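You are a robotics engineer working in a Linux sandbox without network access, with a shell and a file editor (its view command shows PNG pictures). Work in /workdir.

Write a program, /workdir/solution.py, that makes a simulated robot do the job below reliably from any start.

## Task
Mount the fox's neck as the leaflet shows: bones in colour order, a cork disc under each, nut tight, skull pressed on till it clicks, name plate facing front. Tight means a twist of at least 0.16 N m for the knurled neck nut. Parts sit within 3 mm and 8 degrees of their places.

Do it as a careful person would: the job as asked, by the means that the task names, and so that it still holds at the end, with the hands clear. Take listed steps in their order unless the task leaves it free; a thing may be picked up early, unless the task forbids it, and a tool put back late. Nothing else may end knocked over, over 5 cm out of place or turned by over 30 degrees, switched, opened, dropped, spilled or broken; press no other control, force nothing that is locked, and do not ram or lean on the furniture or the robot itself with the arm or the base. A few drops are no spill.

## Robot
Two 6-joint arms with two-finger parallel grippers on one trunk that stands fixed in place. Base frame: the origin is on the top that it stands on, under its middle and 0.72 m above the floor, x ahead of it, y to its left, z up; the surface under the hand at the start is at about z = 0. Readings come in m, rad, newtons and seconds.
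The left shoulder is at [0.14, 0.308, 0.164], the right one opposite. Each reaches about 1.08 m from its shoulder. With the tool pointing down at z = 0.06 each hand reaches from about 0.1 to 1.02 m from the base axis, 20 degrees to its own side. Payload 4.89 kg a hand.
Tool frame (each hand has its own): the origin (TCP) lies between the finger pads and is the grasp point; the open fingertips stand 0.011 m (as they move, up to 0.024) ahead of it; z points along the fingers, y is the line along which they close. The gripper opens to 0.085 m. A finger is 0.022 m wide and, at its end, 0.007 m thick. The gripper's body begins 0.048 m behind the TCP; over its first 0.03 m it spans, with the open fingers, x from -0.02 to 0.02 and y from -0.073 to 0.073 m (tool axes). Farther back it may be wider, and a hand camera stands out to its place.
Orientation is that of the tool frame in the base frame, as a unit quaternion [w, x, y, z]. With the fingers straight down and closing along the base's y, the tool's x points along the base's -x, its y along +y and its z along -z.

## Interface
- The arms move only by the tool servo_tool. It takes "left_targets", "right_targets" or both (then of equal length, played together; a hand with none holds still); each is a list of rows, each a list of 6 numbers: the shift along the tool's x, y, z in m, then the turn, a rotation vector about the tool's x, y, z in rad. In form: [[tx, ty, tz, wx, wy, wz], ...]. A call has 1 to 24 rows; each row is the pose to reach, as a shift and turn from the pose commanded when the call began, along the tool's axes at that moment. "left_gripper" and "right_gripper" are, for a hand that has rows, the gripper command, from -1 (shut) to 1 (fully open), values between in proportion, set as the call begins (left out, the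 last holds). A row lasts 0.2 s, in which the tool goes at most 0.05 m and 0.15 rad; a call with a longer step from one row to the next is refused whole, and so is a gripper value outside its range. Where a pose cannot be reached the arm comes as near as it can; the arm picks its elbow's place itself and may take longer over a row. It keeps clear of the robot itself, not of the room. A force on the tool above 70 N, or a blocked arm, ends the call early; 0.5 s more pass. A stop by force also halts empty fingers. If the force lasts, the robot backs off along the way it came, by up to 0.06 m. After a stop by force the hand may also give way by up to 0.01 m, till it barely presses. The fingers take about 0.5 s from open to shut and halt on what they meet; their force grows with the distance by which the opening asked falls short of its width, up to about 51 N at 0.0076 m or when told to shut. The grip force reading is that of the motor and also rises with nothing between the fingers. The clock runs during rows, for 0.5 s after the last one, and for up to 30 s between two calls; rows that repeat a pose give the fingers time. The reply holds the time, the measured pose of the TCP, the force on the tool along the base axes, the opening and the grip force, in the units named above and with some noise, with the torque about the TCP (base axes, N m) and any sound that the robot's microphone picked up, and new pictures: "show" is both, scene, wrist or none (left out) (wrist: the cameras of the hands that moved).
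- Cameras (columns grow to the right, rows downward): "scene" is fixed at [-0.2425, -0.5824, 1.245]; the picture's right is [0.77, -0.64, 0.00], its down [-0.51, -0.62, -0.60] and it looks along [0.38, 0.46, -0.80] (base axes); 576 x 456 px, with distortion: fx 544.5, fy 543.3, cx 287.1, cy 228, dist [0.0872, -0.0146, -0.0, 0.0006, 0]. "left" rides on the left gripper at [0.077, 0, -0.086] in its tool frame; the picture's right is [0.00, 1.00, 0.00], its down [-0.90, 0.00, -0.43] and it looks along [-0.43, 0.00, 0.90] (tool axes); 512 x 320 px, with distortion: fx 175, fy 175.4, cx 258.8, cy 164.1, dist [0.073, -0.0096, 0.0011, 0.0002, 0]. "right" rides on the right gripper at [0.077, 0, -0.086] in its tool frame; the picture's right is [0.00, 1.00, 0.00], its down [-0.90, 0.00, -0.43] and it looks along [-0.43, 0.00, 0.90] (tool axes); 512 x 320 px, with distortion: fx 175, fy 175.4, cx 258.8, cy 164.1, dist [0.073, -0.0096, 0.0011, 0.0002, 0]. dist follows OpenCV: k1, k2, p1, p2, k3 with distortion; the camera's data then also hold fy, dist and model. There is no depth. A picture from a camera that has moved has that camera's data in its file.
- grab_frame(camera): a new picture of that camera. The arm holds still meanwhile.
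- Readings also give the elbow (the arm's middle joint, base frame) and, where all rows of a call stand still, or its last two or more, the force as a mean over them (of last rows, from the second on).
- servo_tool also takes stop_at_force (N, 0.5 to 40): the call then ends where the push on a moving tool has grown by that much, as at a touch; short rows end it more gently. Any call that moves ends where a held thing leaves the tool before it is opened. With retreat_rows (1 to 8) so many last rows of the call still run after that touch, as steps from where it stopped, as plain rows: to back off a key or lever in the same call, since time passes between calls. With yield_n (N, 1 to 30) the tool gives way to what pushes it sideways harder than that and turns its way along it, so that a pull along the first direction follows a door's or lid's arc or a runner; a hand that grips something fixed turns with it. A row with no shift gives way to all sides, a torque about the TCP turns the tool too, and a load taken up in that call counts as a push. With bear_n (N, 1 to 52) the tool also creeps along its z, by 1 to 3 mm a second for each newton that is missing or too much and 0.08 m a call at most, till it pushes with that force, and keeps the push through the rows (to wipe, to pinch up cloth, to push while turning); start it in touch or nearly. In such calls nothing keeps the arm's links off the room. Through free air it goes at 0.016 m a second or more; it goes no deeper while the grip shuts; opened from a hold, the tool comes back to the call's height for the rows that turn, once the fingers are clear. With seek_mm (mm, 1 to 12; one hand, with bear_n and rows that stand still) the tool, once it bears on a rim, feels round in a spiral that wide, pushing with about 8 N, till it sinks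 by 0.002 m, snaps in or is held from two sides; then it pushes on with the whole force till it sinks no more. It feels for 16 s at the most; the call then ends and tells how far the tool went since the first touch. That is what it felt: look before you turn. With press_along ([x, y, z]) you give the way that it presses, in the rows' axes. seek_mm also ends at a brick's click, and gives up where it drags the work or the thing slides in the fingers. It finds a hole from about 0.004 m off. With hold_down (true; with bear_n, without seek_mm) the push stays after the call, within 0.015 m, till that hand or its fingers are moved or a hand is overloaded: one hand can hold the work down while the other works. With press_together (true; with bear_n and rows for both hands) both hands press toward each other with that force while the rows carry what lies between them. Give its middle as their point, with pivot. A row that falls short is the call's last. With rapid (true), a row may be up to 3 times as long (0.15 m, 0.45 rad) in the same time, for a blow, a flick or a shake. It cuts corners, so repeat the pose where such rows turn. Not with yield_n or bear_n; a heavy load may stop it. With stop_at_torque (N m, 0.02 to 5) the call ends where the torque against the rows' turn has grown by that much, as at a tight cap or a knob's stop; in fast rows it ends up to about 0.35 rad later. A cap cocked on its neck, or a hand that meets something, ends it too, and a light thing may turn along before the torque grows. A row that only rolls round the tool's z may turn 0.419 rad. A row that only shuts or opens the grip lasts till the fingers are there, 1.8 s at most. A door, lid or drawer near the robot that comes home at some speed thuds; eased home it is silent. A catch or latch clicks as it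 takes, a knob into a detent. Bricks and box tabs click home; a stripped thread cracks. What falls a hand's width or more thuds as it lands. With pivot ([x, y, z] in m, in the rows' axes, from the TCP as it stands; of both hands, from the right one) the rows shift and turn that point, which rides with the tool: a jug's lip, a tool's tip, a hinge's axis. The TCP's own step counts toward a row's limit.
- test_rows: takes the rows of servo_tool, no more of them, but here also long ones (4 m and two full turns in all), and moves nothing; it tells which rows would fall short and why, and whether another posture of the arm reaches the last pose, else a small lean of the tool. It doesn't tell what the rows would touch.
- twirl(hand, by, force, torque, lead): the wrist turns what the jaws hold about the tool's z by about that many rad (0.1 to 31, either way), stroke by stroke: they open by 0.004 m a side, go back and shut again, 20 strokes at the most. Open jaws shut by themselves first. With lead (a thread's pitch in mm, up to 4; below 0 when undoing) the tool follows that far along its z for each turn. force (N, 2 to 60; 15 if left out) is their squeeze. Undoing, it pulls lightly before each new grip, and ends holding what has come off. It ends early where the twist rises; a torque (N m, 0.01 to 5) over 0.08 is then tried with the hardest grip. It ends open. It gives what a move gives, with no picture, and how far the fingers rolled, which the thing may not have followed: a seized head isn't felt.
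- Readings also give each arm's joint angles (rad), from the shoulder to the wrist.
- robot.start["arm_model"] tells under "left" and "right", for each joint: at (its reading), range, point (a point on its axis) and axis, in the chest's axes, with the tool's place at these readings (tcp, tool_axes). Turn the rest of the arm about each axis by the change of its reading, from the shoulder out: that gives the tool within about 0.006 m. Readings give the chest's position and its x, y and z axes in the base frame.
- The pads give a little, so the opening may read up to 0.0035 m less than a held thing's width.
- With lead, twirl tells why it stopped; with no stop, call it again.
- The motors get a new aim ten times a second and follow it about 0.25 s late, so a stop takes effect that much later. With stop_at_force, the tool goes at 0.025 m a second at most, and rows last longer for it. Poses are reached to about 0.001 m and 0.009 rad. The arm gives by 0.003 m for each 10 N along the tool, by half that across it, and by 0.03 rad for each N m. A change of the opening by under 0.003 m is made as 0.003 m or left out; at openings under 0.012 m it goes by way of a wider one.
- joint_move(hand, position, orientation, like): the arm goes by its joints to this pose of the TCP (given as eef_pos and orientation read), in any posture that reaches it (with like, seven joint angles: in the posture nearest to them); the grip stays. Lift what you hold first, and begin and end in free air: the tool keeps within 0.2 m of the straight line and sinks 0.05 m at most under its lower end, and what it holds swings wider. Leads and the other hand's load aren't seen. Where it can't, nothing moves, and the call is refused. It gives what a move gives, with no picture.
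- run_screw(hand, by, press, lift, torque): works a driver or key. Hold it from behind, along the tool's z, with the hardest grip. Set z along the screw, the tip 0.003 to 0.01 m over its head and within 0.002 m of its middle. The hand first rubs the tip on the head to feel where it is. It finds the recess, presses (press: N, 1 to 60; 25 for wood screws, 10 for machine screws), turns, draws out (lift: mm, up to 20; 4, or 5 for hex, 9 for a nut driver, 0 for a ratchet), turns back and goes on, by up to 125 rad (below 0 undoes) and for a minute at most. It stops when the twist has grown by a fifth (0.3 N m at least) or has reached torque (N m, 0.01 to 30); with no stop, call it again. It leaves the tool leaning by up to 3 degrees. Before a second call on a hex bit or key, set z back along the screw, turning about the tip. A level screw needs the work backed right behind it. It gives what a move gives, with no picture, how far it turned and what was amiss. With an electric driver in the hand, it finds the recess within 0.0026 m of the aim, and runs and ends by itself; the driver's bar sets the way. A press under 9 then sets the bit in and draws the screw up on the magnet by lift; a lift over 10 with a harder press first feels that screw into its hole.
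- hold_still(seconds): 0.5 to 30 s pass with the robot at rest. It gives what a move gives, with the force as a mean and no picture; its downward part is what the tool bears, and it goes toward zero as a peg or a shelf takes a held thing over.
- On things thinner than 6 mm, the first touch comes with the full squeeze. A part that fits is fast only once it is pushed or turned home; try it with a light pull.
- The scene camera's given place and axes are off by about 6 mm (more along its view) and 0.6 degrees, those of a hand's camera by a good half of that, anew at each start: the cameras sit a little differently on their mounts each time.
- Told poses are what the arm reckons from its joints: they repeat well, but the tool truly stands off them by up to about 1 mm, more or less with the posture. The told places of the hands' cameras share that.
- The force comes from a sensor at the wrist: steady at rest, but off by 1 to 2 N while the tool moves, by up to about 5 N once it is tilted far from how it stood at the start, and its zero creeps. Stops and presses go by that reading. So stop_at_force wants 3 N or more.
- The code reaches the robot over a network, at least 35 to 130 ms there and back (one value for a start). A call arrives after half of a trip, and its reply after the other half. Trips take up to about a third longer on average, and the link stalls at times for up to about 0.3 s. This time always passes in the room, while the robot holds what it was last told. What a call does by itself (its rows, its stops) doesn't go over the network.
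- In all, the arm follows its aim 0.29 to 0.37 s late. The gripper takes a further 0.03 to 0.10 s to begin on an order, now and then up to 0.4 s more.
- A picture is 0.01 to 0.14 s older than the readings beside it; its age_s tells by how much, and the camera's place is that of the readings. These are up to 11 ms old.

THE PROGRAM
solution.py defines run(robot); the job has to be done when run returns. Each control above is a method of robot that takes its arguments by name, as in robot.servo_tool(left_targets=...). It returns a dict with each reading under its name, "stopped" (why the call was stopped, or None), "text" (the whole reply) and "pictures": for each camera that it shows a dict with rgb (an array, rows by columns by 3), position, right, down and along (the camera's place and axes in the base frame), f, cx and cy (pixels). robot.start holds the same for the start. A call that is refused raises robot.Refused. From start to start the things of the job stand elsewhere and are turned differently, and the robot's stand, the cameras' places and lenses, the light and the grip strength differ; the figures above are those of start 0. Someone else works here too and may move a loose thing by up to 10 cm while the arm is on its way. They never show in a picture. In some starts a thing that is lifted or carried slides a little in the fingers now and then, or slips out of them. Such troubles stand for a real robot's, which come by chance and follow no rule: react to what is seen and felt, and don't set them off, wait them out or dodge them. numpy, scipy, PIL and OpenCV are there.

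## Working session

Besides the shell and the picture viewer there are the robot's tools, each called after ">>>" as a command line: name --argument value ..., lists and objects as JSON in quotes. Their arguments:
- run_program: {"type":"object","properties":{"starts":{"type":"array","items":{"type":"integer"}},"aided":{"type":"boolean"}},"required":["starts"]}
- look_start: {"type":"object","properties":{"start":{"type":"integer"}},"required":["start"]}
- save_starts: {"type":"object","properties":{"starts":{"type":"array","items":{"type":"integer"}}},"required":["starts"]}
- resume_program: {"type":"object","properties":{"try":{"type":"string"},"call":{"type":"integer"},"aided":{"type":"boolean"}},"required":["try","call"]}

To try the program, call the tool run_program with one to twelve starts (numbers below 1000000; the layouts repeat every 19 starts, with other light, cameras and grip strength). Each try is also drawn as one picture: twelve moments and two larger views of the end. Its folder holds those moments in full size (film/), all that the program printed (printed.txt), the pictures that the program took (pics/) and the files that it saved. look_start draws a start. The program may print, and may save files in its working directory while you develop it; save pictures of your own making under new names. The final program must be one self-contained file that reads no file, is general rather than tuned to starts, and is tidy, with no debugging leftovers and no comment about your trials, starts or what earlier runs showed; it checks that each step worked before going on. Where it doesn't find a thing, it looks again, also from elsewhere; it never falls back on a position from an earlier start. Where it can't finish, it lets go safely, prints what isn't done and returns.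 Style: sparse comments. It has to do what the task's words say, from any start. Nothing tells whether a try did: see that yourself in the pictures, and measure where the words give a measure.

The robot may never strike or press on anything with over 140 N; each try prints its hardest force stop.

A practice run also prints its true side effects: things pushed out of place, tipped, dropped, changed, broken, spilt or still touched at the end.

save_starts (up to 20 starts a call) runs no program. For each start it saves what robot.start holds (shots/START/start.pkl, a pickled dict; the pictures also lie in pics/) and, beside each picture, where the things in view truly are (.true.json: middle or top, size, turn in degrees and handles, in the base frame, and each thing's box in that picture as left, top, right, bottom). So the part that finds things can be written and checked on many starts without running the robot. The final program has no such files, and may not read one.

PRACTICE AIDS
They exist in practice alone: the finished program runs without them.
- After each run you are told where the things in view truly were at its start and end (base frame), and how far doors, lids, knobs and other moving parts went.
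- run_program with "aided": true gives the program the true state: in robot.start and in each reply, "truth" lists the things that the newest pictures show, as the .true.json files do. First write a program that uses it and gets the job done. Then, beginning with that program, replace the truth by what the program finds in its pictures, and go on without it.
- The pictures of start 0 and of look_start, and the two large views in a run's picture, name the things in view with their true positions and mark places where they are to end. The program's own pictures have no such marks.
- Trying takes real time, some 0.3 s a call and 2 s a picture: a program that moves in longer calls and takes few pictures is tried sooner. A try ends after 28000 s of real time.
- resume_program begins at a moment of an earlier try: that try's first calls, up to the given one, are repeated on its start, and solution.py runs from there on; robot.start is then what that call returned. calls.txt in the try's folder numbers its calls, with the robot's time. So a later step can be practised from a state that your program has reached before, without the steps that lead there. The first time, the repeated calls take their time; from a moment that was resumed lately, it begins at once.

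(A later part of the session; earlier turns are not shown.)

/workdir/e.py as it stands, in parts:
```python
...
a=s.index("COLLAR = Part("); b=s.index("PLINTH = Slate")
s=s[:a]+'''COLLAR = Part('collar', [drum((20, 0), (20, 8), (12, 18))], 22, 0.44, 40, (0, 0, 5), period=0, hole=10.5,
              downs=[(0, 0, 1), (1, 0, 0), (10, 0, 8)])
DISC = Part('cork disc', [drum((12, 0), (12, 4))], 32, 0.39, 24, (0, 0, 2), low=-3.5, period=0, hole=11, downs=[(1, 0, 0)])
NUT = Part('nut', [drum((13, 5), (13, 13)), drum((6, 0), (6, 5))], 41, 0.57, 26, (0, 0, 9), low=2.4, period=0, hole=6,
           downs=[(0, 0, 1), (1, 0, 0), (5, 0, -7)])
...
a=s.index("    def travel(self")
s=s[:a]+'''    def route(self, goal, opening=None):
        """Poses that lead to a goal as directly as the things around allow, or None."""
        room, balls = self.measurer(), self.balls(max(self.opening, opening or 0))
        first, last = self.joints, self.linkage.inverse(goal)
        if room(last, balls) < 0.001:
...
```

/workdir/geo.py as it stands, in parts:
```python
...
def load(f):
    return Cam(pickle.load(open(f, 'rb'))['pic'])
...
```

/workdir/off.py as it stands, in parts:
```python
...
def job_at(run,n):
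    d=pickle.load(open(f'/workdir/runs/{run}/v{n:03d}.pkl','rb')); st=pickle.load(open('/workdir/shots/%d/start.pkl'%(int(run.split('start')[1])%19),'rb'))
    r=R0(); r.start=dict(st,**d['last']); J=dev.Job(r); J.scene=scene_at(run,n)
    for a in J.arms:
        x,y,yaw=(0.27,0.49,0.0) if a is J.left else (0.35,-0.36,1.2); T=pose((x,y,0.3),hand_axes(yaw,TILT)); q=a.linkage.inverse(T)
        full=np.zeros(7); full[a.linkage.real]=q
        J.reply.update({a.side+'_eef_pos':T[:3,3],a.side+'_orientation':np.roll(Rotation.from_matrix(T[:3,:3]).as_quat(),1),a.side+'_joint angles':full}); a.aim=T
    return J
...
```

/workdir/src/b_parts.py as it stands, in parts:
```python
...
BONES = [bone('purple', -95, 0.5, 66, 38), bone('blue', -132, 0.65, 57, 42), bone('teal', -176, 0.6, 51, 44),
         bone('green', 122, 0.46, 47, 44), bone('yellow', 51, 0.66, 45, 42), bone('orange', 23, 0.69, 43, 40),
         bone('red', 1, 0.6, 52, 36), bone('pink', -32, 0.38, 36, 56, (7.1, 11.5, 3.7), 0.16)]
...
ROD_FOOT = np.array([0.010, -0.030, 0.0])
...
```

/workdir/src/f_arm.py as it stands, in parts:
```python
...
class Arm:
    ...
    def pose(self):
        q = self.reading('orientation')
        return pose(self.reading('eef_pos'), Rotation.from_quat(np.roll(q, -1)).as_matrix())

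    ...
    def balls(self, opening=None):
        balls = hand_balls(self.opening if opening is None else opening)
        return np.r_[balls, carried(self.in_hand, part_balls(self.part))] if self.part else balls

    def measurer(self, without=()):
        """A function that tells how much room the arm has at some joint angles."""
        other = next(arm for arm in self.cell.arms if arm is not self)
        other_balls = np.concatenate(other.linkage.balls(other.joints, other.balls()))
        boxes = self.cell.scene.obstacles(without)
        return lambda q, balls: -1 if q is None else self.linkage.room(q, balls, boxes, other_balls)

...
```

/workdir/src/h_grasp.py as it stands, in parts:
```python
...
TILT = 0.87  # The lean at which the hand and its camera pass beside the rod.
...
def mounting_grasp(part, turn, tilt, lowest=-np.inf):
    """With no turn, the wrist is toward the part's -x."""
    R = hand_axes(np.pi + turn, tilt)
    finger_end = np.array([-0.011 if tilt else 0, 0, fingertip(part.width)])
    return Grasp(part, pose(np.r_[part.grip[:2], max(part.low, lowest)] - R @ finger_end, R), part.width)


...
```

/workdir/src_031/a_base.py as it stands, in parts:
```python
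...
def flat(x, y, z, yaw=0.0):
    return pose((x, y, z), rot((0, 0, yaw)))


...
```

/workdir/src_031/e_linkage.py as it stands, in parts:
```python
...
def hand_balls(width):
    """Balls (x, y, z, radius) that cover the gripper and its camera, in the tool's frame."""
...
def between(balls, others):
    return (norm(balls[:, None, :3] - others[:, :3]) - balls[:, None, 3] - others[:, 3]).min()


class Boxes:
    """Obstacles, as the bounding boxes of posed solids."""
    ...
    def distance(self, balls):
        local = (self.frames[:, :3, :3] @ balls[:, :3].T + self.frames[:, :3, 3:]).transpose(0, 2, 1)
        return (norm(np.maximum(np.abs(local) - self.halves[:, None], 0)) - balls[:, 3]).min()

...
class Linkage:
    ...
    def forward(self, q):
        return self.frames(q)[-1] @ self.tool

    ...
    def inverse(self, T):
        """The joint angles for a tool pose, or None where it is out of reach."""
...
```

```bash
cd /workdir && cat src/k_job.py
```

```text
# The job.

TIGHT = 0.18
FIRM = 60
# The skull's top and the underside of its jaw, from its seat, before it has clicked home.
CROWN = np.array([0.003, 0, 0.047])
JAW = np.array([0.09, 0, 0.0045])


class Job(Handler):
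    def over_rod(self, yaw):
        return flat(*ROD_FOOT[:2], ROD_LENGTH, yaw)

    def check_plinth(self, arm, views):
        """Calls for a new survey, once for each step, if the plinth does not show where it stood."""
        T, score = slide(views, PLINTH, arm.plinth, (6, 4, 3, 2))
        note('plinth %.2f %.1f' % (score, gap(T, arm.plinth)[0] * 1e3))  #dbg
        if score < 0.1 + 60 * gap(T, arm.plinth)[0] and self.doubted_at != len(self.scene.mounted):
            self.doubted_at = len(self.scene.mounted)
            raise Missed('the plinth is not where it stood')

    def present(self, arm, target):
        """Carries the held part to a pose, and measures there how it lies in the fingers."""
        arm.travel(target @ inv(arm.in_hand))
        part, views = arm.part, [arm.look()]
        if part is not SKULL:
            self.check_plinth(arm, views)
        spread = [0.003, 0.0007, 0.002, 0.02, 0.05, 0.04 * bool(part.period)]
        if part is NUT:
            spread = [0.002, 0.0007, 0, 0, 0, 0]
        T, score = refine(views, part, arm.part_pose, spread, (6, 4, 2.5, 1.5, 1.5))
        D = inv(arm.part_pose) @ T  #dbg
        note('in hand', part.name, (put(D, part.grip) - part.grip) * 1e3, np.degrees(rotvec(D[:3, :3])), '%.2f' % score)  #dbg
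        if score < 0.3 and part not in (PLATE, DISC):
            raise Trouble(f'the {part.name} has shifted in the fingers')
        if score >= 0.3 and not (part is PLATE and gap(T, arm.part_pose)[0] < 0.002):
            arm.in_hand = inv(arm.pose) @ T

    def find_hole(self, arm, target, spacing):
        """Lowers the held part until the rod's tip is in its hole; returns the force in free air."""
        for offset in np.r_[ring(0, 0.004, 1), ring(spacing, 0.004, 6), ring(2 * spacing, 0.004, 12)]:
            over = moved(target, offset)
            arm.move(moved(arm.aim, UP * max(over[2, 3] - arm.part_pose[2, 3], 0)), over @ inv(arm.in_hand), step=0.01)
            arm.settle(over)
            unloaded = arm.force
            if not arm.feel(-UP * 0.012, 3.5, 0.0012) or arm.part_pose[2, 3] < target[2, 3] - 0.004:
                return unloaded
        raise Missed(f'the {arm.part.name} did not go onto the rod')

    def slide_down(self, arm, height, unloaded, bears):
        """Guides the held part down the rod to a height, giving way to the rod's side push.

        Where it bears on something at that height, it has to be felt to do so.
        """
        stalls, end = 0, height - 0.007 * bears
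        while arm.part_pose[2, 3] > end + 0.0012:
            on_taper = arm.part_pose[2, 3] > arm.plinth[2, 3] + SQUARE_LENGTH - 0.006
            way = min(arm.part_pose[2, 3] - height - 0.006, 0.03 if on_taper else 0.06)
            step = 0.002 if on_taper else 0.005
            if way < 0.004:
                way, step = arm.part_pose[2, 3] - end, 0.0015
            if arm.feel(-UP * way, 4 + 1.5 * stalls, step):
                if arm.part_pose[2, 3] < height + 0.004:
                    return
                stalls += 1
                if stalls > 8:
                    raise Trouble(f'the {arm.part.name} sticks on the rod')
            push = (arm.force - unloaded) * [1, 1, 0]
            if norm(push) > 1.2:
                arm.follow([moved(arm.aim, push / norm(push) * min(0.0002 * norm(push), 0.001))])
        if bears:
            raise Missed(f'nothing was felt under the {arm.part.name}')

    def insert(self, arm, mouth, least, most):
        """Lowers the held part into a close fit, where it has to sink by between two depths."""
        over = moved(mouth, UP * 0.005)
        arm.move(moved(over, UP * 0.015) @ inv(arm.in_hand), over @ inv(arm.in_hand), step=0.01)
        arm.settle(over)
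        for radius, force in ((0, 4), (0, 10), (0.002, 4), (0.004, 4), (0, 10)):
            if radius:
                arm.seek(8, radius)
            if not arm.feel(UP * (mouth[2, 3] - most - arm.part_pose[2, 3]), force, 0.0015):
                break
            if arm.part_pose[2, 3] < mouth[2, 3] - least:
                return
        raise Missed(f'the {arm.part.name} did not go into its place')

    def thread(self, arm, part):
        """Slips the collar, a disc or a bone over the rod."""
        self.pick(part)
        tip = arm.plinth @ self.over_rod(self.rod_yaw(arm) - np.pi)
        height = (arm.plinth @ self.scene.seat(part))[2, 3]
        if arm.grasp.T[2, 2] < -0.95:
            # The rod fits only this far between fingers that point straight down.
            height = max(height + 0.002, tip[2, 3] - 0.06)
        elif part is DISC:
            height += 0.0045
        self.present(arm, moved(tip, UP * 0.03))
        self.slide_down(arm, height, self.find_hole(arm, tip, 0.0015), part is not DISC)

    def set_plate(self, arm):
        seat, plate = self.scene.seat(PLATE), self.whereabouts(PLATE)
        if not plate.upright:
            self.lay_ready(plate)
        self.make_way(arm)
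        views = []
        for shift in (0, -0.05):
            arm.travel(arm.plinth @ moved(seat, (shift, 0, 0.06)) @ mounting_grasp(PLATE, 0, 0).T, OPEN)
            views.append(arm.look())
        plinth, share = sight_slot(views, arm.plinth)
        note('slot', put(plinth, SLOT_FLOOR) * 1e3, np.degrees(yaw_of(plinth)), '%.2f' % share)  #dbg
        if share < 0.4:
            raise Missed('the slot was not seen')
        self.pick(PLATE)
        self.present(arm, plinth @ moved(seat, (-0.03, 0, 0.031)))
        self.insert(arm, plinth @ moved(seat, -UP * SLOT_FLOOR[2]), 0.0065, 0.017)

    def set_nut(self, arm):
        self.pick(NUT)
        tip = arm.plinth @ self.over_rod(np.pi)
        self.present(arm, moved(tip, UP * 0.03))
        self.insert(arm, tip, 0.008, 0.026)

    def touch(self, arm, surface, opening):
        """Feels for a surface with the fingertips; returns how far above its expected pose it is."""
        tool = surface @ pose(UP * fingertip(opening), hand_axes(np.pi, 0))
        arm.travel(moved(tool, UP * 0.035), opening)
        if not arm.feel(-UP * 0.025, 4):
            arm.feel(-UP * 0.02, 4, 0.0015)
        note('touch %.1f' % ((arm.pose[2, 3] - tool[2, 3]) * 1e3))  #dbg
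        return arm.pose[2, 3] - tool[2, 3]

    def bears_twist(self, arm):
        """Whether the nut between the fingers resists a slow turn with the twist that is asked for."""
        unloaded = arm.twist
        arm.grip(NUT.width - 0.01)
        for _ in range(25):
            note('twist %.3f' % (arm.twist - unloaded))  #dbg
            if arm.twist - unloaded > TIGHT or not arm.has_part():
                break
            arm.follow([arm.aim @ flat(0, 0, 0, 0.002)])
        tight = arm.twist - unloaded > TIGHT
        arm.grip(arm.grasp.opening)
        return tight

    def tighten(self, arm):
        """Runs the nut down until it is tight, and feels that it is down."""
        seat = arm.plinth @ self.scene.mounted[-1].T @ flat(0, 0, 0, -np.pi / 2)
        arm.grasp = mounting_grasp(NUT, 0, 0, 0.006)
        working = seat @ arm.grasp.T

        def reach_down():
            arm.travel(moved(working, UP * 0.04), arm.grasp.opening)
            if arm.feel(-UP * 0.04, 4):
                raise Trouble('the fingers did not get round the nut')

        reach_down()
        for _ in range(6):
            stopped = arm.twirl(2, TIGHT + 0.04)
            arm.grip(arm.grasp.opening)
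            if stopped and self.bears_twist(arm):
                break
            arm.move(working)
        else:
            raise Trouble('the nut is not tight')
        arm.release()
        if self.touch(arm, moved(seat, UP * NUT.height), 0.013) > 0.003:
            reach_down()
            arm.twirl(-1.5, 1.0)
            arm.release()
            raise Trouble('the nut jammed before it was down')
        arm.withdraw()

    def push(self, arm, force):
        """Pushes down until the skull clicks, the force is reached or the fingers slide; then eases off."""
        touching, unloaded = arm.pose, arm.force[2]
        while not self.clicked and arm.force[2] - unloaded < force and gap(arm.pose, touching)[0] < 0.004:
            if arm.follow([moved(arm.aim, -UP * 0.002)]):
                break
        arm.follow([arm.pose])

    def prop_snout(self, arm):
        """Puts the shut fingers under the skull's jaw; returns the way back, or None if there is no way."""
        for yaw in (-2.0, -2.1, -1.9):
            shelf = arm.plinth @ self.scene.seat(SKULL) @ pose(JAW, hand_axes(yaw, 1.47)) @ pose((-0.011, 0, -0.008))
            below = moved(shelf, -UP * 0.011)
            beside = below @ pose((0, 0, -0.037))
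            if arm.try_travel(beside, 0):
                arm.move(below, shelf, step=0.008)
                return below, beside
        return None

    def press_skull(self, arm, helper):
        """Sets the skull on the rod and presses it until it clicks."""
        self.pick(SKULL)
        self.clicked = False
        tip, seat = arm.plinth @ self.over_rod(np.pi / 2), arm.plinth @ self.scene.seat(SKULL)
        self.present(arm, moved(tip, UP * 0.035))
        self.slide_down(arm, seat[2, 3] + 0.002, self.find_hole(arm, tip, 0.001), True)
        note('seated skull', (arm.part_pose - seat)[:3, 3] * 1e3)  #dbg
        self.snap(arm, helper, seat)  #dbg
    def snap(self, arm, helper, seat):  #dbg
        arm.grip(0)
        self.push(arm, 0.35 * arm.reading('grip_force'))
        skull, arm.part = Thing(SKULL, seat, 0), None
        self.scene.loose.append(skull)
        # A harder push may slide the pads, and the loose skull nods forward unless its snout is propped.
        way_back = not self.clicked and self.prop_snout(helper)
        if way_back:
            arm.release()
            helper.look()  #dbg
            if abs(self.touch(arm, seat @ pose(CROWN), 0)) < 0.007:
                self.push(arm, FIRM)
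            helper.look()  #dbg
            arm.withdraw()
            helper.move(*way_back, step=0.01)
        else:
            self.push(arm, FIRM)
            arm.release()
        if not self.clicked:
            raise Trouble('the skull did not click')
        self.scene.loose.remove(skull)
        self.scene.mount(SKULL)

    def confirm(self, views):
        """Makes sure that the part mounted last sits in its place; if not, it counts as loose again."""
        last = self.scene.mounted[-1]
        seat = Thing(last.part, self.scene.plinth @ last.T)

        def sits(thing):
            return thing and np.less(gap(thing.T, seat.T), (0.01, 0.1)).all()

        if views and sits(self.scene.sight_last(views)):
            return
        views = self.look_round(seat.middle, 3)
        seen = self.scene.sight_last(views)
        if sits(seen):
            return
        self.scene.mounted.pop()
        if seen:
            self.scene.loose.append(seen)
            raise Trouble(f'the {last.part.name} sits askew')
        self.scene.identify(views, seat)
        raise Missed(f'the {last.part.name} is not in its place')

    def mount(self, number):
        part, views = STEPS[number], []
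        arm = self.arm_for(part)
        if part is SKULL:
            return self.press_skull(arm, self.right)
        if len(self.scene.mounted) == number:
            if part is PLATE:
                self.set_plate(arm)
            elif part is NUT:
                self.set_nut(arm)
            else:
                self.thread(arm, part)
            note('seated', part.name, (arm.part_pose - arm.plinth @ self.scene.seat(part))[:3, 3] * 1e3)  #dbg
            self.scene.mount(part)
            arm.release()
            if part is not PLATE:
                views = [arm.look()]
        self.confirm(views)
        if part is NUT:
            self.make_way(arm)
            self.tighten(arm)

    def attempt(self, name, action, *arguments):
        """Runs an action; returns the trouble that it met, if any."""
        try:
            action(*arguments)
        except Exception as trouble:
            print(f'{name}: {trouble}')
            note('TROUBLE', trouble, '' if isinstance(trouble, Trouble) else traceback.format_exc())  #dbg
            return trouble
        return None

    def persist(self, number):
        """Mounts one part, in several tries if need be; returns whether it is done."""
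        name, measured = STEPS[number].name, number > 0
        for _ in range(9):
            note('STEP', number, name); keep_state(self, number)  #dbg
            if not any(arm.part for arm in self.arms):
                measured = measured or not self.attempt('survey', self.prepare)
                if measured:
                    trouble = self.attempt(name, self.mount, number)
                    if not trouble:
                        return True
                    measured = not isinstance(trouble, Missed)
            self.attempt('freeing the hands', self.recover)
        return False

    def run(self):
        for number in range(len(STEPS)):
            if not self.persist(number):
                print('Not done:', ', '.join(part.name for part in STEPS[number:]))
                break
        else:
            print('Done.')
        for arm in self.arms:
            if arm.part:
                self.attempt('letting go', self.set_down, arm, arm.part_pose[2, 3] - BOARD_TOP)
            self.attempt('parking', self.park, arm)


def run(robot):
    Job(robot).run()
```

```bash
cd /workdir && grep -n -A7 '^drag' runs/034_start120/log.txt | cut -c1-260 | head -60; echo; grep -n -A10 '^take skull' runs/034_start120/log.txt | tail -12 | cut -c1-220
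```

```text
54:drag teal bone right [ 438.4 -293.4   26. ] [28.3 28.3  0. ] 0
55-  78.3 r 12 T [ 439.2 -293.2   58. ] e [ 0.6  0.2 -0.2] F [0.5 0.2 0.5] w 0.0 4
56-  80.5 r 14 T [ 439.  -293.3   49.8] e [ 0.4  0.1 10.1] F [0.5 0.3 0.5] w 0.0 4 stopped in row 9 (right hand): the force on the tool changed by as much as was asked; the commanded pose now lies on the row's line, as far along as the tool got
57-  83.6 r 12 T [ 466.9 -264.7   46.1] e [ 0.   0.4 -3.7] F [-0.3  0.5  0.8] w 0.0 5 [0.0006468759876648046, -0.00026776506859920433, 0.9999997549266831]
58-  85.2 r 5 T [ 467.2 -265.   106.5] e [ 0.3 -0.3  0.4] F [0.2 0.9 0.5] w 0.0
59-  89.9 r 17 T [ 465.7 -267.3   99.5] e [ 0.3  0.2 -0.1] F [0.4 0.2 0.5] w 84.8
60-  93.7 r 16 T [ 464.9 -269.9   95.6] e [ 0.1 -0.   0.3] F [ 1.  -0.7  0.3] w 84.8
61-  96.4 r 10 T [ 465.8 -270.8   93.8] e [ 0.7  0.  -0.1] F [ 1.5 -0.4  0.4] w 84.8
--
76:drag collar right [412.  83.  27.] [40.  0.  0.] 0
77- 124.5 r 12 T [412.4  82.7  59.6] e [ 0.5 -0.2  0.3] F [0.2 0.4 0.3] w 0.0 4
78- 126.7 r 14 T [412.2  82.8  50.8] e [ 0.3 -0.1 10.9] F [0.3 0.6 0.2] w 0.0 4 stopped in row 8 (right hand): the force on the tool changed by as much as was asked; the commanded pose now lies on the row's line, as far along as the tool got
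79- 129.7 r 12 T [452.2  82.9  46.9] e [ 0.3  0.  -3.9] F [0.  0.4 0.6] w 0.0 5 [-0.0009905867175049865, -0.0009896063816233983, 0.999999019708152]
80- 131.4 r 5 T [452.1  82.9 107. ] e [-0.1  0.   0.1] F [ 0.3  0.3 -0.5] w 0.0
81- 135.5 r 17 T [ 350.  -359.3  300.6] e [0.  0.7 0.6] F [ 3.1 -0.1  0.5] w 0.0
82- 139.6 l 17 T [451.4 211.7 119.1] e [ 0.5 -0.1 -0.2] F [-1.2  1.2 -0.2] w 85.3
83- 141.7 l 7 T [444.4 103.7  93.9] e [ 0.5  0.3 -0.2] F [-0.1  0.8  0.1] w 85.3
--
99:drag nut right [437.3  -2.4  22. ] [28.3 28.3  0. ] 0
100- 171.1 r 12 T [437.3  -2.1  53.6] e [ 0.1  0.3 -0.5] F [ 0.1 -0.3  0.7] w 0.0 4
101- 173.5 r 11 T [437.1  -2.4  45.8] e [-0.1 -0.   5.7] F [-0.2 -0.2  0.5] w 0.0 4 stopped in row 9 (right hand): the force on the tool changed by as much as was asked; the commanded pose now lies on the row's line, as far along as the tool got
102- 176.5 r 12 T [465.6  25.8  41.8] e [ 0.1 -0.1 -4. ] F [-0.4  0.3  0.3] w 0.0 5 [-0.0011833918291675413, -0.0010252234117971693, 0.999998774249667]
103- 178.2 r 5 T [465.6  26.  101.8] e [0.  0.2 0. ] F [-0.6  0.6 -0.1] w 0.0
104- 182.1 r 16 T [ 349.  -359.6  300.4] e [-1.   0.4  0.4] F [ 3.1 -0.9  0.1] w 0.0
105- 186.2 l 17 T [481.7 164.1 121.8] e [ 1.2  0.7 -0.4] F [-0.3  1.1  0.4] w 85.3
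106- 188.2 l 7 T [464.5  32.9  94.3] e [ 1.1  0.7 -0.1] F [0.  0.2 0.2] w 85.3
--
158:drag name plate left [201.1  55.4  25.9] [-20.  -34.6   0. ] 0
159- 276.2 l 12 T [201.3  55.1  58.2] e [ 0.2 -0.3 -0.1] F [-0.1  0.   0.6] w 0.0 4
160- 278.4 l 15 T [201.4  55.1  50. ] e [ 0.3 -0.3 11.5] F [-0.2 -0.5  1.2] w 0.0 4 stopped in row 8 (left hand): the force on the tool changed by as much as was asked; the commanded pose now lies on the row's line, as far along as the tool got
161- 281.5 l 12 T [181.2  20.1  43.1] e [ 0.1 -0.7 -6.9] F [0.  0.4 0.1] w 0.0 5 [-0.00018118862889881656, -0.0006760578086651578, 0.999999755058286]
162- 283.1 l 5 T [181.2  20.9 102.6] e [ 0.   0.8 -0.5] F [-0.1 -0.1  0.3] w 0.0
163- 288.1 l 18 T [202.9  59.4  92.2] e [-0.1  0.9 -0.4] F [-0.6 -0.5  0.2] w 85.3
164-   view v035
165- 291.5 l 13 T [179.8  58.7  92.5] e [ 0.5  0.1 -0.1] F [ 0.9 -0.8 -0.2] w 85.3
--
210:drag cork disc left [309.6 204.7  37. ] [ 0. 40.  0.] 0
211- 379.6 l 12 T [309.8 204.8  69.3] e [0.2 0.  0.3] F [ 0.3 -0.4  0.6] w 0.0 4
212- 381.8 l 10 T [309.4 205.   60.9] e [-0.2  0.2  3.9] F [ 0.1 -0.3  0.8] w 0.0 4 stopped in row 8 (left hand): the force on the tool changed by as much as was asked; the commanded pose now lies on the row's line, as far along as the tool got
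213- 384.8 l 12 T [310.3 245.1  53.6] e [ 0.7  0.3 -7.3] F [ 0.1 -0.7  0.5] w 0.0 5 [0.0006995082413698401, 0.000700488285694087, 0.9999995100021302]
214- 386.4 l 5 T [309.5 244.8 113.6] e [-0.8 -0.3  0. ] F [ 0.4  0.1 -0.4] w 0.0
215- 390.4 l 13 T [321.4 245.4 111.4] e [-0.1  0.3 -0. ] F [-0.8  0.  -0.4] w 85.3
216-   view v047
217- 393.8 l 13 T [297.4 245.3 111.3] e [-0.4  0.1 -0.1] F [ 0.6 -1.   0.2] w 85.3
--
293:drag skull left [382.6 103.9  57.9] [-20.  -34.6   0. ] 0
294- 575.8 l 12 T [383.5 104.1  89.7] e [ 0.4  0.2 -0.2] F [-0.2 -0.7  0.8] w 0.0 4
295- 578.1 l 21 T [383.6 103.6  81.3] e [ 0.5 -0.3 20.2] F [-0.4 -0.4  0.3] w 0.0 4 stopped in row 9 (left hand): the force on the tool changed by as much as was asked; the commanded pose now lies on the row's line, as far along as the tool got
296- 581.2 l 12 T [363.1  69.4  78.7] e [ 0.   0.1 -2.6] F [ 0.2 -0.4  0.5] w 0.0 5 [-0.0006061742858855043, 0.0003495923038518543, 0.9999997551690021]
297- 582.6 l 4 T [363.1  69.5 138.3] e [ 0.   0.1 -0.4] F [ 0.4 -0.4  0.2] w 0.0
298- 587.6 l 21 T [384.3 106.7 115.7] e [-0.3 -0.3  0.2] F [-0.1 -0.4 -0.1] w 85.3
299-   view v067
300- 592.1 l 18 T [403.5  33.6  90.6] e [ 0.4  0.1 -0.1] F [-1.5  2.8  1.8] w 85.3

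--
269:take skull [391.8  83.1  16.6] [-39.4 -19.3  49.7] yaw 0.91 tilt -0.00
270- 499.2 l 3 T [433.1 157.1  86.7] e [-0.8  0.3  0. ] F [ 0.1 -0.2  0.3] w 50.8
271- 501.3 l 7 T [433.5 156.7  60. ] e [-0.1 -0.2  0.3] F [-0.1 -0.5  0.8] w 50.8 4
272- 503.1 l 6 T [433.2 156.8  51.5] e [-0.4 -0.1 -0.2] F [ 0.2 -0.1  1. ] w 50.8 4
273- 504.6 l 3 T [433.2 156.8  51.6] e [-0.4 -0.1 -0.1] F [ 0.6 -0.1  0.7] w 28.8
274- 506.0 l 3 T [433.2 156.8  51.5] e [-0.4 -0.1 -0.2] F [ 0.3 -0.2  0.8] w 51.6
275- 507.5 l 4 T [433.2 156.8 111.6] e [-0.4 -0.1 -0.1] F [-0.4 -0.5  0.3] w 51.6
276-TROUBLE the skull did not sit in the fingers as it should 
277- 511.9 l 17 T [410.  137.5 110.6] e [ 0.3 -0.2 -0.1] F [-0.2  0.2  0.5] w 85.3
278- 515.1 l 13 T [394.8 123.7 114.3] e [-0.1 -0.1 -0. ] F [-0.7 -0.1  0.4] w 85.3
279-   view v062
```

```bash
cd /workdir && grep -n -A40 '^lay ready skull left' runs/034_start121/log.txt | cut -c1-330 | head -50; echo;  grep -n -A10 '^take skull' runs/034_start121/log.txt | tail -12 | cut -c1-220
```

```text
162:lay ready skull left of 40 width 23.7
163- 375.1 l 18 T [452.9 276.8  86.3] e [-0.  -0.3  0.6] F [-0.5  0.8 -0.5] w 85.3
164- 377.3 l 7 T [432.2 177.8 110. ] e [-0.5 -0.3  0.3] F [-0.9 -0.4  0.2] w 85.3
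165-   view v038
166-take skull [486.4 102.3  53.1] [ -83.6 -142.8   41.2] yaw 2.11 tilt 0.80
167- 378.8 l 3 T [431.7 176.   84.9] e [-0.5 -0.7  0.2] F [-0.4 -0.8  0.1] w 50.5
168- 381.0 l 7 T [431.9 176.2  57.5] e [-0.1 -0.3 -0.3] F [-0.2 -0.1  0.4] w 50.5 4
169- 382.9 l 6 T [431.8 176.5  49.6] e [-0.2  0.  -0.1] F [-0.3 -0.3  0.8] w 50.5 4
170- 385.4 l 3 T [431.5 176.5  52. ] e [-0.5  0.   2.3] F [-1.3 -3.2  6.9] w 24.4
171- 387.7 l 8 P [490.4 104.3 110.2] e [-0.4 -0.3  0.3] F [-0.6 -0.5 -1.1] w 21.2
172-put down skull [ 399.1 -125.1   14.1] yaw -110 lean 58
173-detour 3 [ 368.8 -164.7  152.4]
174- 394.0 l 24 P [ 347.1 -167.5   72.1] e [-0.2  0.3  0.6] F [-0.7  0.4 -1.4] w 20.3
175- 398.0 l 16 P [ 398.3 -125.4   74. ] e [-1.1  0.1  0. ] F [ 0.4 -0.2 -1. ] w 20.3
176- 401.1 l 12 P [ 399.1 -125.5   22.3] e [ 0.1 -0.1  0.3] F [-0.8 -1.  -0.6] w 20.3 4
177- 404.1 l 11 P [ 398.9 -125.7    8.2] e [-0.1 -0.3  0.2] F [-0.6 -0.5 -1.2] w 20.3 3.5
178- 405.6 l 3 T [ 368.3 -164.9   86.5] e [-0.1 -0.3  0.1] F [-0.2 -0.5 -0.2] w 49.3
179- 406.6 l 6 T [ 368.3 -164.9   86.6] e [ 48.4  31.7 -14.8] F [-0.4 -0.6 -0.3] w 49.3
180-SHORT 59.73504015747089 0.003578682601601835 [1.2 0.8 1.4 1.5 2.8 1.9]
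181-TROUBLE the left arm did not get where it should 
182- 408.0 l 3 T [ 368.3 -164.9   86.5] e [ 0.   0.  -0.1] F [-0.2 -0.8 -0.3] w 49.3
183- 408.9 l 5 T [ 368.3 -164.9   86.5] e [ 48.6  31.9 -15.1] F [-0.3 -0.7  0. ] w 49.3
184-SHORT 60.025142867013784 0.0 [1.2 0.8 1.4 1.5 2.8 1.9]
185-TROUBLE recover the left arm did not get where it should
186-detour 5 [270. 490. 300.]
187- 410.6 l 24 T [ 369.  -166.5   88.3] e [-115.1 -508.8 -153.4] F [-0.3 -0.6 -0.2] w 49.3
188- 411.6 l 12 T [ 372.4 -142.    83.7] e [ 102.4 -632.  -216.3] F [-0.2 -1.1  0.3] w 49.3
189-SHORT 675.792460745161 2.0405058976626775 [1.2 0.8 1.5 1.7 2.8 1.7]
190-TROUBLE the left arm finds no free way 
191- 412.9 l 3 T [ 372.5 -141.9   83.7] e [0.1 0.1 0. ] F [-0.2 -1.1 -0.1] w 49.3
192- 413.9 l 4 T [ 365.5 -145.4   86.9] e [ 40.9  27.6 -15.7] F [ 0.3 -0.8 -0.2] w 49.3
193-SHORT 51.75322065116531 0.0 [1.2 0.8 1.5 1.7 2.8 1.7]
194-TROUBLE recover the left arm did not get where it should
195-detour 5 [270. 490. 300.]
196- 415.3 l 24 T [ 365.5 -145.5   86.8] e [-108.9 -471.4 -131.1] F [ 0.5 -0.7 -0.1] w 49.3
197- 416.3 l 12 T [ 367.4 -131.4   84.8] e [  97.4 -621.4 -215.2] F [ 0.2 -1.4  0.1] w 49.3
198-SHORT 664.782490744153 1.9978558096927905 [1.2 0.7 1.5 1.8 2.7 1.6]
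199-TROUBLE the left arm finds no free way 
200- 417.7 l 3 T [ 367.3 -131.7   84.8] e [-0.1 -0.3  0. ] F [ 0.4 -1.2  0. ] w 49.3
201- 418.8 l 6 T [ 361.1 -135.2   87.1] e [ 40.9  26.6 -18.9] F [ 0.  -0.6 -0.2] w 49.3
202-SHORT 52.309724815646454 0.0 [1.2 0.7 1.5 1.8 2.7 1.6]

175- 398.0 l 16 P [ 398.3 -125.4   74. ] e [-1.1  0.1  0. ] F [ 0.4 -0.2 -1. ] w 20.3
176- 401.1 l 12 P [ 399.1 -125.5   22.3] e [ 0.1 -0.1  0.3] F [-0.8 -1.  -0.6] w 20.3 4
--
233:take skull [ 434.2 -107.5    8.5] [   4.4    0.9 -147.7] yaw -2.58 tilt -0.01
234- 501.1 r 3 T [ 362.8 -151.8   68.9] e [0.2 0.4 0.2] F [-0.8 -0.4  0.3] w 45.2
235- 503.2 r 7 T [ 362.6 -151.8   42. ] e [-0.   0.2  0.2] F [-0.8 -0.1  0.1] w 45.2 4
236- 505.2 r 6 T [ 362.8 -151.6   34.2] e [0.2 0.4 0.5] F [-0.9 -0.4  0.3] w 45.2 4
237- 506.8 r 3 T [ 362.8 -151.7   34.4] e [0.2 0.3 0.7] F [ 0.  -0.1  1.2] w 31.6
238- 508.3 r 3 T [ 362.7 -151.7   33.7] e [ 0.1  0.3 -0. ] F [-0.7 -0.2  0.7] w 44.7
239- 509.9 r 4 T [ 362.2 -151.    93.7] e [-0.1 -0.4  0. ] F [-0.8 -0.2 -0.1] w 44.7
240-TROUBLE the skull did not sit in the fingers as it should 
241-RESULT skull 0 333
```

```bash
cd /workdir && cat src/e_linkage.py; grep -c . runs/034_start121/calls.txt; cat pic.py off.py sub.py | head -70
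```

```text
# The arms' kinematics and the room they need.

def hand_axes(yaw, tilt):
    """Fingers down, leaning by tilt with the wrist toward yaw; the camera is then on top."""
    return rot((0, 0, yaw)) @ rot((0, tilt, 0)) @ np.diag([-1.0, 1.0, -1.0])


def angle(axis, u, v):
    return np.arctan2(axis @ np.cross(u, v), u @ v - (axis @ u) * (axis @ v))


def beads(a, b, radius, count):
    return np.c_[np.linspace(a, b, count), np.full(count, radius)]


def hand_balls(width):
    """Balls (x, y, z, radius) that cover the gripper and its camera, in the tool's frame."""
    end, y = fingertip(width), width / 2
    half = [beads((x, y + 0.0035, end - 0.0035), (x, y + 0.0035, end - 0.03), 0.0035, 4) for x in (-0.0075, 0, 0.0075)]
    half += [beads((0, y + 0.009, end - 0.014), (0, y + 0.012, end - 0.032), 0.008, 3),
             beads((0, y + 0.018, end - 0.055), (0, 0.04, -0.075), 0.018, 3),
             beads((0, 0.016, -0.068), (-0.036, 0.014, -0.11), 0.02, 3),
             beads((0.085, 0.01, -0.092), (0.085, 0.01, -0.106), 0.011, 2),
             beads((0.064, 0.008, -0.1), (0.04, 0.008, -0.12), 0.018, 2)]
    half = np.concatenate(half)
    return np.r_[half, half * [1, -1, 1, 1], beads((0, 0, -0.1), (0, 0, -0.19), 0.04, 4)]


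HAND_BALLS = len(hand_balls(0.04))


def part_balls(part):
    bounds = [(solid.min(0), solid.max(0)) for solid in part.solids]
    return np.array([[*(low + high) / 2, (high - low).max() / 2] for low, high in bounds])


def carried(T, balls):
    return np.c_[put(T, balls[:, :3]), balls[:, 3]]


def between(balls, others):
    return (norm(balls[:, None, :3] - others[:, :3]) - balls[:, None, 3] - others[:, 3]).min()


class Boxes:
    """Obstacles, as the bounding boxes of posed solids."""

    def __init__(self, shapes):
        frames, halves = [], []
        for T, solids in shapes:
            for solid in solids:
                frames.append(inv(T @ pose((solid.min(0) + solid.max(0)) / 2)))
                halves.append(np.ptp(solid, axis=0) / 2)
        self.frames, self.halves = np.array(frames), np.array(halves)

    def distance(self, balls):
        local = (self.frames[:, :3, :3] @ balls[:, :3].T + self.frames[:, :3, 3:]).transpose(0, 2, 1)
        return (norm(np.maximum(np.abs(local) - self.halves[:, None], 0)) - balls[:, 3]).min()

    def reach(self, point):
        return self.distance(np.array([[*point, 0]]))


class Linkage:
    """A six-joint arm whose second to fourth axes are parallel; it keeps the posture it starts in."""

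    def __init__(self, model, chest):
        self.real = norm(np.array(model['axis'])) > 0.5
        self.zero = np.array(model['at'])[self.real]
        self.low, self.high = np.array(model['range'])[self.real].T
        axes = np.array(model['axis'])[self.real] @ chest[:3, :3].T
        self.axes = axes / norm(axes)[:, None]
        self.points = p = put(chest, np.array(model['point'])[self.real])
        self.tool = chest @ pose(model['tcp'], rot(rotvec(np.array(model['tool_axes']).T)))
        self.wrist = p[5] + self.axes[5] * ((p[4] - p[5]) @ self.axes[5])
        upper_end = p[2] + self.axes[1] * ((p[1] - p[2]) @ self.axes[1])
        self.links = [beads(p[0] - 0.12 * UP, p[0], 0.07, 3), beads(p[1], upper_end, 0.06, 8),
                      np.r_[beads(p[2], p[3], 0.045, 9), [[*p[2], 0.07]]],
                      beads(p[3], p[4], 0.056, 3), beads(p[4], self.wrist, 0.056, 3)[1:]]

    def frames(self, q):
        T, frames = np.eye(4), []
        for axis, point, turn in zip(self.axes, self.points, q - self.zero):
            R = rot(axis * turn)
            T = T @ pose(point - R @ point, R)
            frames.append(T)
        return frames

    def forward(self, q):
        return self.frames(q)[-1] @ self.tool

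    def jacobian(self, q, point):
        frames = self.frames(q)
        axes = np.array([T[:3, :3] @ axis for T, axis in zip(frames, self.axes)])
        points = np.array([put(T, p) for T, p in zip(frames, self.points)])
        return np.r_[np.cross(axes, point - points).T, axes.T]

    def inverse(self, T):
        """The joint angles for a tool pose, or None where it is out of reach."""
        a, p, n = self.axes, self.points, self.axes[1]
        D = T @ inv(self.tool)
        out, offset = put(D, self.wrist) - p[0], (self.wrist - p[0]) @ n
        ahead = np.cross(n, a[0]) * np.sign(np.cross(n, a[0]) @ (self.wrist - p[0]))
        span = out @ out - (out @ a[0]) ** 2 - offset ** 2
        if span < 0.1 ** 2:
            return None
        base = angle(a[0], offset * n + np.sqrt(span) * ahead, out)
        D = pose(p[0], rot(-base * a[0])) @ pose(-p[0]) @ D
        last = D[:3, :3] @ a[5]
        fifth = np.cross(n, last) * np.sign(np.cross(n, a[5]) @ a[4])
        if norm(fifth) < 0.3:
            return None
        fifth /= norm(fifth)
        pitch = angle(n, a[4], fifth)
        goal = put(D, self.wrist) + rot(n * pitch) @ (p[3] - self.wrist)
        upper, fore, whole = (v - n * (v @ n) for v in (p[2] - p[1], p[3] - p[2], goal - p[1]))
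        bend = (whole @ whole - upper @ upper - fore @ fore) / (2 * norm(upper) * norm(fore))
        if abs(bend) > 0.97:
            return None
        elbow = np.arccos(bend) * np.sign(angle(n, upper, fore)) - angle(n, upper, fore)
        shoulder = angle(n, upper + rot(n * elbow) @ fore, whole)
        q = self.zero + [base, shoulder, elbow * np.sign(a[2] @ n), (pitch - shoulder - elbow) * np.sign(a[3] @ n),
                         angle(fifth, rot(n * pitch) @ a[5], last), angle(last, fifth, D[:3, :3] @ a[4])]
        middle = (self.low + self.high) / 2
        q = middle + wrap(q - middle)
        return q if (q > self.low + 0.04).all() and (q < self.high - 0.04).all() else None

    def keeps_posture(self, q):
        again = self.inverse(self.forward(q))
        return again is not None and np.abs(again - q).max() < 0.05

    def balls(self, q, hand):
        frames = self.frames(q)
        return [carried(T, link) for T, link in zip(frames, self.links)] + [carried(frames[5] @ self.tool, hand)]

    def room(self, q, hand, boxes, other_arm):
        """The least distance from the moving parts of the arm to anything else."""
        links = self.balls(q, hand)
        moving, wrist = np.concatenate(links[1:]), np.concatenate(links[3:5])
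        lowest = moving[:, 2] - moving[:, 3]
        bulky = (moving[:, 3] > 0.01) & (np.arange(len(moving)) < len(moving) - len(hand) + HAND_BALLS)
        return min(boxes.distance(moving), boxes.distance(links[2]) - 0.03, boxes.distance(wrist) - 0.018,
                   lowest[bulky].min() - BOARD_TOP, lowest.min() + 0.008, between(moving, other_arm) - 0.02,
                   between(links[5], links[2]), between(np.concatenate(links[3:]), np.concatenate(links[:2])) - 0.027)


def sweep(a, b):
    return np.linspace(a, b, int(np.abs(b - a).max() / 0.03) + 2)


def detour(first, last, free):
    """The corners of a free way between two sets of joint angles, from a tree grown at each end; or None."""
    def grow(tree, goal):
        branch = min(tree, key=lambda corners: norm(corners[-1] - goal))
        tree.append(branch + list(itertools.takewhile(free, sweep(branch[-1], goal)[1:]))[-1:])
        return tree[-1]

    chance, trees = np.random.default_rng(0), ([[first]], [[last]])
    for side in (0, 1) * 120:
        here = grow(trees[side], trees[side][chance.integers(len(trees[side]))][-1] + chance.normal(0, 0.3, 6))
        there = grow(trees[1 - side], here[-1])
        if np.allclose(here[-1], there[-1]):
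            ahead, corners = (there + here[::-1] if side else here + there[::-1])[1:], [first]
            while ahead:
                k = next(k for k in reversed(range(len(ahead))) if not k or all(map(free, sweep(corners[-1], ahead[k]))))
                corners, ahead = corners + [ahead[k]], ahead[k + 1:]
            return corners
    return None
167
from t27 import *
def strip(run,ns,p=None,half=45,sc=1.55):
    V=[vs(run,n) for n in ns]; p=spot(V) if p is None else np.array(p)
    return [zoom(v.rgb,v.project(p),half,sc*45/half,(),f'{run[-3:]} {n}',1.5) for v,n in zip(V,ns)]
from pic import *
class R0: pass
def job_at(run,n):
    d=pickle.load(open(f'/workdir/runs/{run}/v{n:03d}.pkl','rb')); st=pickle.load(open('/workdir/shots/%d/start.pkl'%(int(run.split('start')[1])%19),'rb'))
    r=R0(); r.start=dict(st,**d['last']); J=dev.Job(r); J.scene=scene_at(run,n)
    for a in J.arms:
        x,y,yaw=(0.27,0.49,0.0) if a is J.left else (0.35,-0.36,1.2); T=pose((x,y,0.3),hand_axes(yaw,TILT)); q=a.linkage.inverse(T)
        full=np.zeros(7); full[a.linkage.real]=q
        J.reply.update({a.side+'_eef_pos':T[:3,3],a.side+'_orientation':np.roll(Rotation.from_matrix(T[:3,:3]).as_quat(),1),a.side+'_joint angles':full}); a.aim=T
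    return J
def found(run,ns,part):
    J=job_at(run,ns[-1]); V=[vs(run,n) for n in ns]; s=J.scene; s.misses=[]; s.loose=[t for t in s.loose if t.part is not part]
    s.identify(V,Thing(part,flat(*spot(V)),0)); return J,s.of_kind(part)[0],V
dev.note=lambda *a:None
def sub(p,a,b):
    p='/workdir/src/'+p if not p.startswith('/') else p
    s=open(p).read(); assert s.count(a)==1,(p,a,s.count(a)); open(p,'w').write(s.replace(a,b))
```

```bash
cd /workdir && grep -h SHORT runs/0[23]*/log.txt | awk '{$2="";$3=""; print}' | sort | uniq -c | sort -rn | head -20; python3 -c "
import pickle
d=pickle.load(open('shots/0/start.pkl','rb'))
for j in d['arm_model']['left']['joints']: print(j)
" | head -12
```

```text
      2 SHORT   [1.2 0.8 1.5 1.7 2.8 1.7]
      2 SHORT   [1.2 0.8 1.4 1.5 2.8 1.9]
      2 SHORT   [1.2 0.7 1.5 1.8 2.7 1.6]
      1 SHORT   [-0.2 -0.3 2.5 1.8 1.7 -0.6]Traceback (most recent call last):
  File "<string>", line 4, in <module>
    for j in d['arm_model']['left']['joints']: print(j)
             ~~~~~~~~~~~~~~~~~~~~~~^^^^^^^^^^
KeyError: 'joints'
```

```bash
cd /workdir && cat dev.py | head -20; head -30 t27.py; cat > t31.py <<'E'
from off import *
J=job_at('034_start121',38); L=J.left.linkage
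print(L.low,L.high)
import glob
# reconstruct the pose
q=np.array([1.2,0.8,1.4,1.5,2.8,1.9])
from scipy.optimize import least_squares
f=lambda x: np.r_[(L.forward(x)[:3,3]-[0.3683,-0.1649,0.0865])*1e3,(x-q)*10]
q=least_squares(f,q).x; np.set_printoptions(precision=3); print(q)
links=L.balls(q,hand_balls(0.049)); o=J.right; ob=o.linkage.balls(o.joints,o.balls())
for i,l in enumerate(links): print(i,[round(between(l,m),3) for m in ob], [round(between(l,m),3) for m in links], round(dev.Boxes(dev.TRUNK).distance(l),3))
T=L.forward(q); q2=L.inverse(T@pose((0,0,-0.06))); print(q2, J.left.measurer()(q2,hand_balls(0.049)), J.left.measurer()(q,hand_balls(0.049)))
E
python3 t31.py 2>&1 | head -20
```

```text
import glob,pickle,os
def source(): return ''.join(open(f).read() for f in sorted(glob.glob('/workdir/src/*.py')))
exec(compile(source(),'src','exec'))
np.set_printoptions(precision=2,suppress=True,linewidth=200)
RUNS={s:f'/workdir/runs/012_start{s}' for s in (0,2,4,6,7,9,14)}; RUNS[8]='/workdir/runs/011_start8'
def load(s,name):
    f=(RUNS[s] if s in RUNS else s)+'/'+name+'.pkl'
    return pickle.load(open(f,'rb')) if os.path.exists(f) else None
def u8(im): return np.clip(im*255,0,255).astype(np.uint8)
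def tile(name,ims,cols):
    ims=[np.dstack([i]*3) if i.ndim==2 else i for i in ims]
    ims=[u8(i) if i.dtype!=np.uint8 else i for i in ims]
    h=max(i.shape[0] for i in ims); w=max(i.shape[1] for i in ims)
    ims=[np.pad(i,((0,h-i.shape[0]),(0,w-i.shape[1]),(0,0))) for i in ims]
    while len(ims)%cols: ims.append(np.zeros_like(ims[0]))
    cv2.imwrite('/workdir/v/'+name+'.png',np.vstack([np.hstack(ims[i:i+cols]) for i in range(0,len(ims),cols)])[:,:,::-1])
def zoom(img,centre,half,sc,pts=(),label='',gain=1):
    hx,hy=(half,half) if np.isscalar(half) else half
    M=np.array([[sc,0,(hx-centre[0])*sc],[0,sc,(hy-centre[1])*sc]],float)
    im=u8(cv2.warpAffine(img,M,(int(2*hx*sc),int(2*hy*sc)),flags=cv2.INTER_CUBIC)*gain)
from t8 import *
import dev,sys,glob,time
def sides(view,sc):
    m=view.silhouette(sc.plinth,PLINTH.solids)-view.silhouette(sc.plinth,[oblong(*(PLINTH_HALF-0.001),0)])
    return cv2.dilate((m>0).astype(np.uint8)|view.silhouette(sc.plinth,[SLOT_MOUTH]),np.ones((3,3),np.uint8))
def scorer(views,sc):
    maps=[]
    for v in views:
        dark=np.clip((0.6 - v.rgb.max(2) / v.level) / 0.35, 0, 1); lab=cv2.morphologyEx(PLATE.label(v).astype(np.float32),cv2.MORPH_CLOSE,np.ones((5,5)))
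        d=(dark-0.35)*v.free; d=np.where(sides(v,sc),np.minimum(d,0),d)-0.5*lab
        maps.append((d,(1.5*lab-0.5)*v.free-d))
    def score(T):
        s=0
        for v,(d,l) in zip(views,maps):
            k=(norm(v.T[:3,3]-T[:3,3])/v.f[0])**2/(.056*.029)
            s+=d[v.silhouette(T,PLATE.solids)>0].sum()
            if put(inv(T),v.T[:3,3])[1]>0.005: s+=l[v.silhouette(T,[LABEL])>0].sum()
        return s/1000
    return score
def tumble(score,part,T,n=250,seed=0):
    ch=np.random.default_rng(seed); best=score(T),T; mid=part.core.mean(0)
    for size in np.geomspace(1,0.08,n):
        U=nudged(best[1],ch.normal(0,size,6)*np.repeat([0.004,0.25],3)*(ch.random(6)<0.5),mid)
        s=score(U)
        if s>best[0]: best=s,U
    return best
def twins(T):
    middle = UP * PLATE.height / 2
    return [T @ pose(middle, np.diag(signs)) @ pose(-middle) for signs in ((1, 1, 1), (-1, -1, 1), (1, -1, -1), (-1, 1, -1))]
SETS=[('030_start52',[19,20,21]),('030_start52',[29,30,31]),('030_start52',[33,34,35]),('030_start52',[40,41,42]),('030_start52',[66,67,68]),('030_start52',[89,90,91]),('030_start52',[92,93,94]),('030_start52',[53,54,55]),('030_start52',[25,26,27]),('027_start104',[21,22,23]),('028_start108',[1,2,3]),('028_start108',[21,22,23]),('028_start108',[34,35,36]),('028_start108',[70,71,72])]
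[-2.97 -1.66  0.03 -1.15 -2.97 -3.05] [2.97 1.95 2.86 4.76 2.97 3.05]
[1.229 0.839 1.377 1.515 2.805 1.9  ]
0 [np.float64(0.7), np.float64(0.577), np.float64(0.768), np.float64(0.645), np.float64(0.637), np.float64(0.664)] [np.float64(-0.14), np.float64(0.008), np.float64(0.285), np.float64(0.505), np.float64(0.555), np.float64(0.537)] 0.3
1 [np.float64(0.442), np.float64(0.257), np.float64(0.385), np.float64(0.304), np.float64(0.323), np.float64(0.375)] [np.float64(0.008), np.float64(-0.12), np.float64(0.001), np.float64(0.276), np.float64(0.326), np.float64(0.394)] 0.027
2 [np.float64(0.207), np.float64(0.163), np.float64(0.264), np.float64(0.179), np.float64(0.17), np.float64(0.117)] [np.float64(0.285), np.float64(0.001), np.float64(-0.14), np.float64(-0.101), np.float64(0.036), np.float64(0.012)] 0.145
3 [np.float64(0.098), np.float64(0.03), np.float64(0.254), np.float64(0.2), np.float64(0.176), np.float64(0.106)] [np.float64(0.505), np.float64(0.276), np.float64(-0.101), np.float64(-0.112), np.float64(-0.062), np.float64(0.001)] 0.142
4 [np.float64(0.045), np.float64(0.022), np.float64(0.284), np.float64(0.27), np.float64(0.268), np.float64(0.142)] [np.float64(0.555), np.float64(0.326), np.float64(0.036), np.float64(-0.062), np.float64(-0.112), np.float64(-0.044)] 0.17
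5 [np.float64(0.111), np.float64(0.092), np.float64(0.323), np.float64(0.289), np.float64(0.256), np.float64(0.155)] [np.float64(0.537), np.float64(0.394), np.float64(0.012), np.float64(0.001), np.float64(-0.044), np.float64(-0.08)] 0.214
[1.307 0.877 1.223 1.252 2.75  2.057] -0.04161242918254626 0.0015433205308279137
```

```bash
cd /workdir && cat > t31.py <<'E'
from off import *
J=job_at('034_start121',38); 
res=[]
for f in sorted(glob.glob('runs/030_start4[3-6]/v*.pkl')):
    d=pickle.load(open(f,'rb')); l=d['last']
    B=[a.linkage.balls(np.array(l[a.side+'_joint angles'])[a.linkage.real],hand_balls(0.05)) for a in J.arms]
    res.append((min(between(np.concatenate(B[i][1:]),np.concatenate(B[1-i][:2])) for i in (0,1)),between(np.concatenate(B[0]),np.concatenate(B[1])),f[9:]))
for r in sorted(res)[:6]: print(r)
for r in sorted(res,key=lambda r:r[1])[:3]: print(r)
s=J.scene
for part in (BONES[0],BONES[7]):
  for z in (0.055,0.2,0.27):
    T=s.plinth@flat(*ROD_FOOT[:2],z-0.033,-np.pi/2)@mounting_grasp(part,0,TILT).T
    for back in (0,0.06):
        B=J.right.linkage.balls(J.right.linkage.inverse(T@pose((0,0,-back))),hand_balls(0.05)); O=J.left.linkage.balls(J.left.joints,hand_balls(0.05))
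        print(z,back,round(between(np.concatenate(B),np.concatenate(O[:2])),3),end='; ')
E
python3 t31.py 2>&1 | head -20
```

```text
(np.float64(0.03091356816441504), np.float64(0.030913568164415033), 'start46/v005.pkl')
(np.float64(0.031534580881252716), np.float64(0.03153458088125271), 'start44/v005.pkl')
(np.float64(0.03271678131033731), np.float64(0.032716781310337305), 'start43/v032.pkl')
(np.float64(0.03282306959526893), np.float64(0.03282306959526892), 'start43/v005.pkl')
(np.float64(0.03414632582980698), np.float64(0.03414632582980697), 'start45/v005.pkl')
(np.float64(0.05221742439177987), np.float64(0.052217424391779864), 'start45/v028.pkl')
(np.float64(0.14132429716405664), np.float64(0.026252792336690475), 'start46/v079.pkl')
(np.float64(0.13834806158592677), np.float64(0.027484485365771565), 'start44/v079.pkl')
(np.float64(0.13909161188739677), np.float64(0.028252705978512715), 'start43/v097.pkl')
0.055 0 0.059; 0.055 0.06 0.054; 0.2 0 0.078; 0.2 0.06 0.075; 0.27 0 0.087; 0.27 0.06 0.087; 0.055 0 0.059; 0.055 0.06 0.054; 0.2 0 0.078; 0.2 0.06 0.075; 0.27 0 0.087; 0.27 0.06 0.086; 
```

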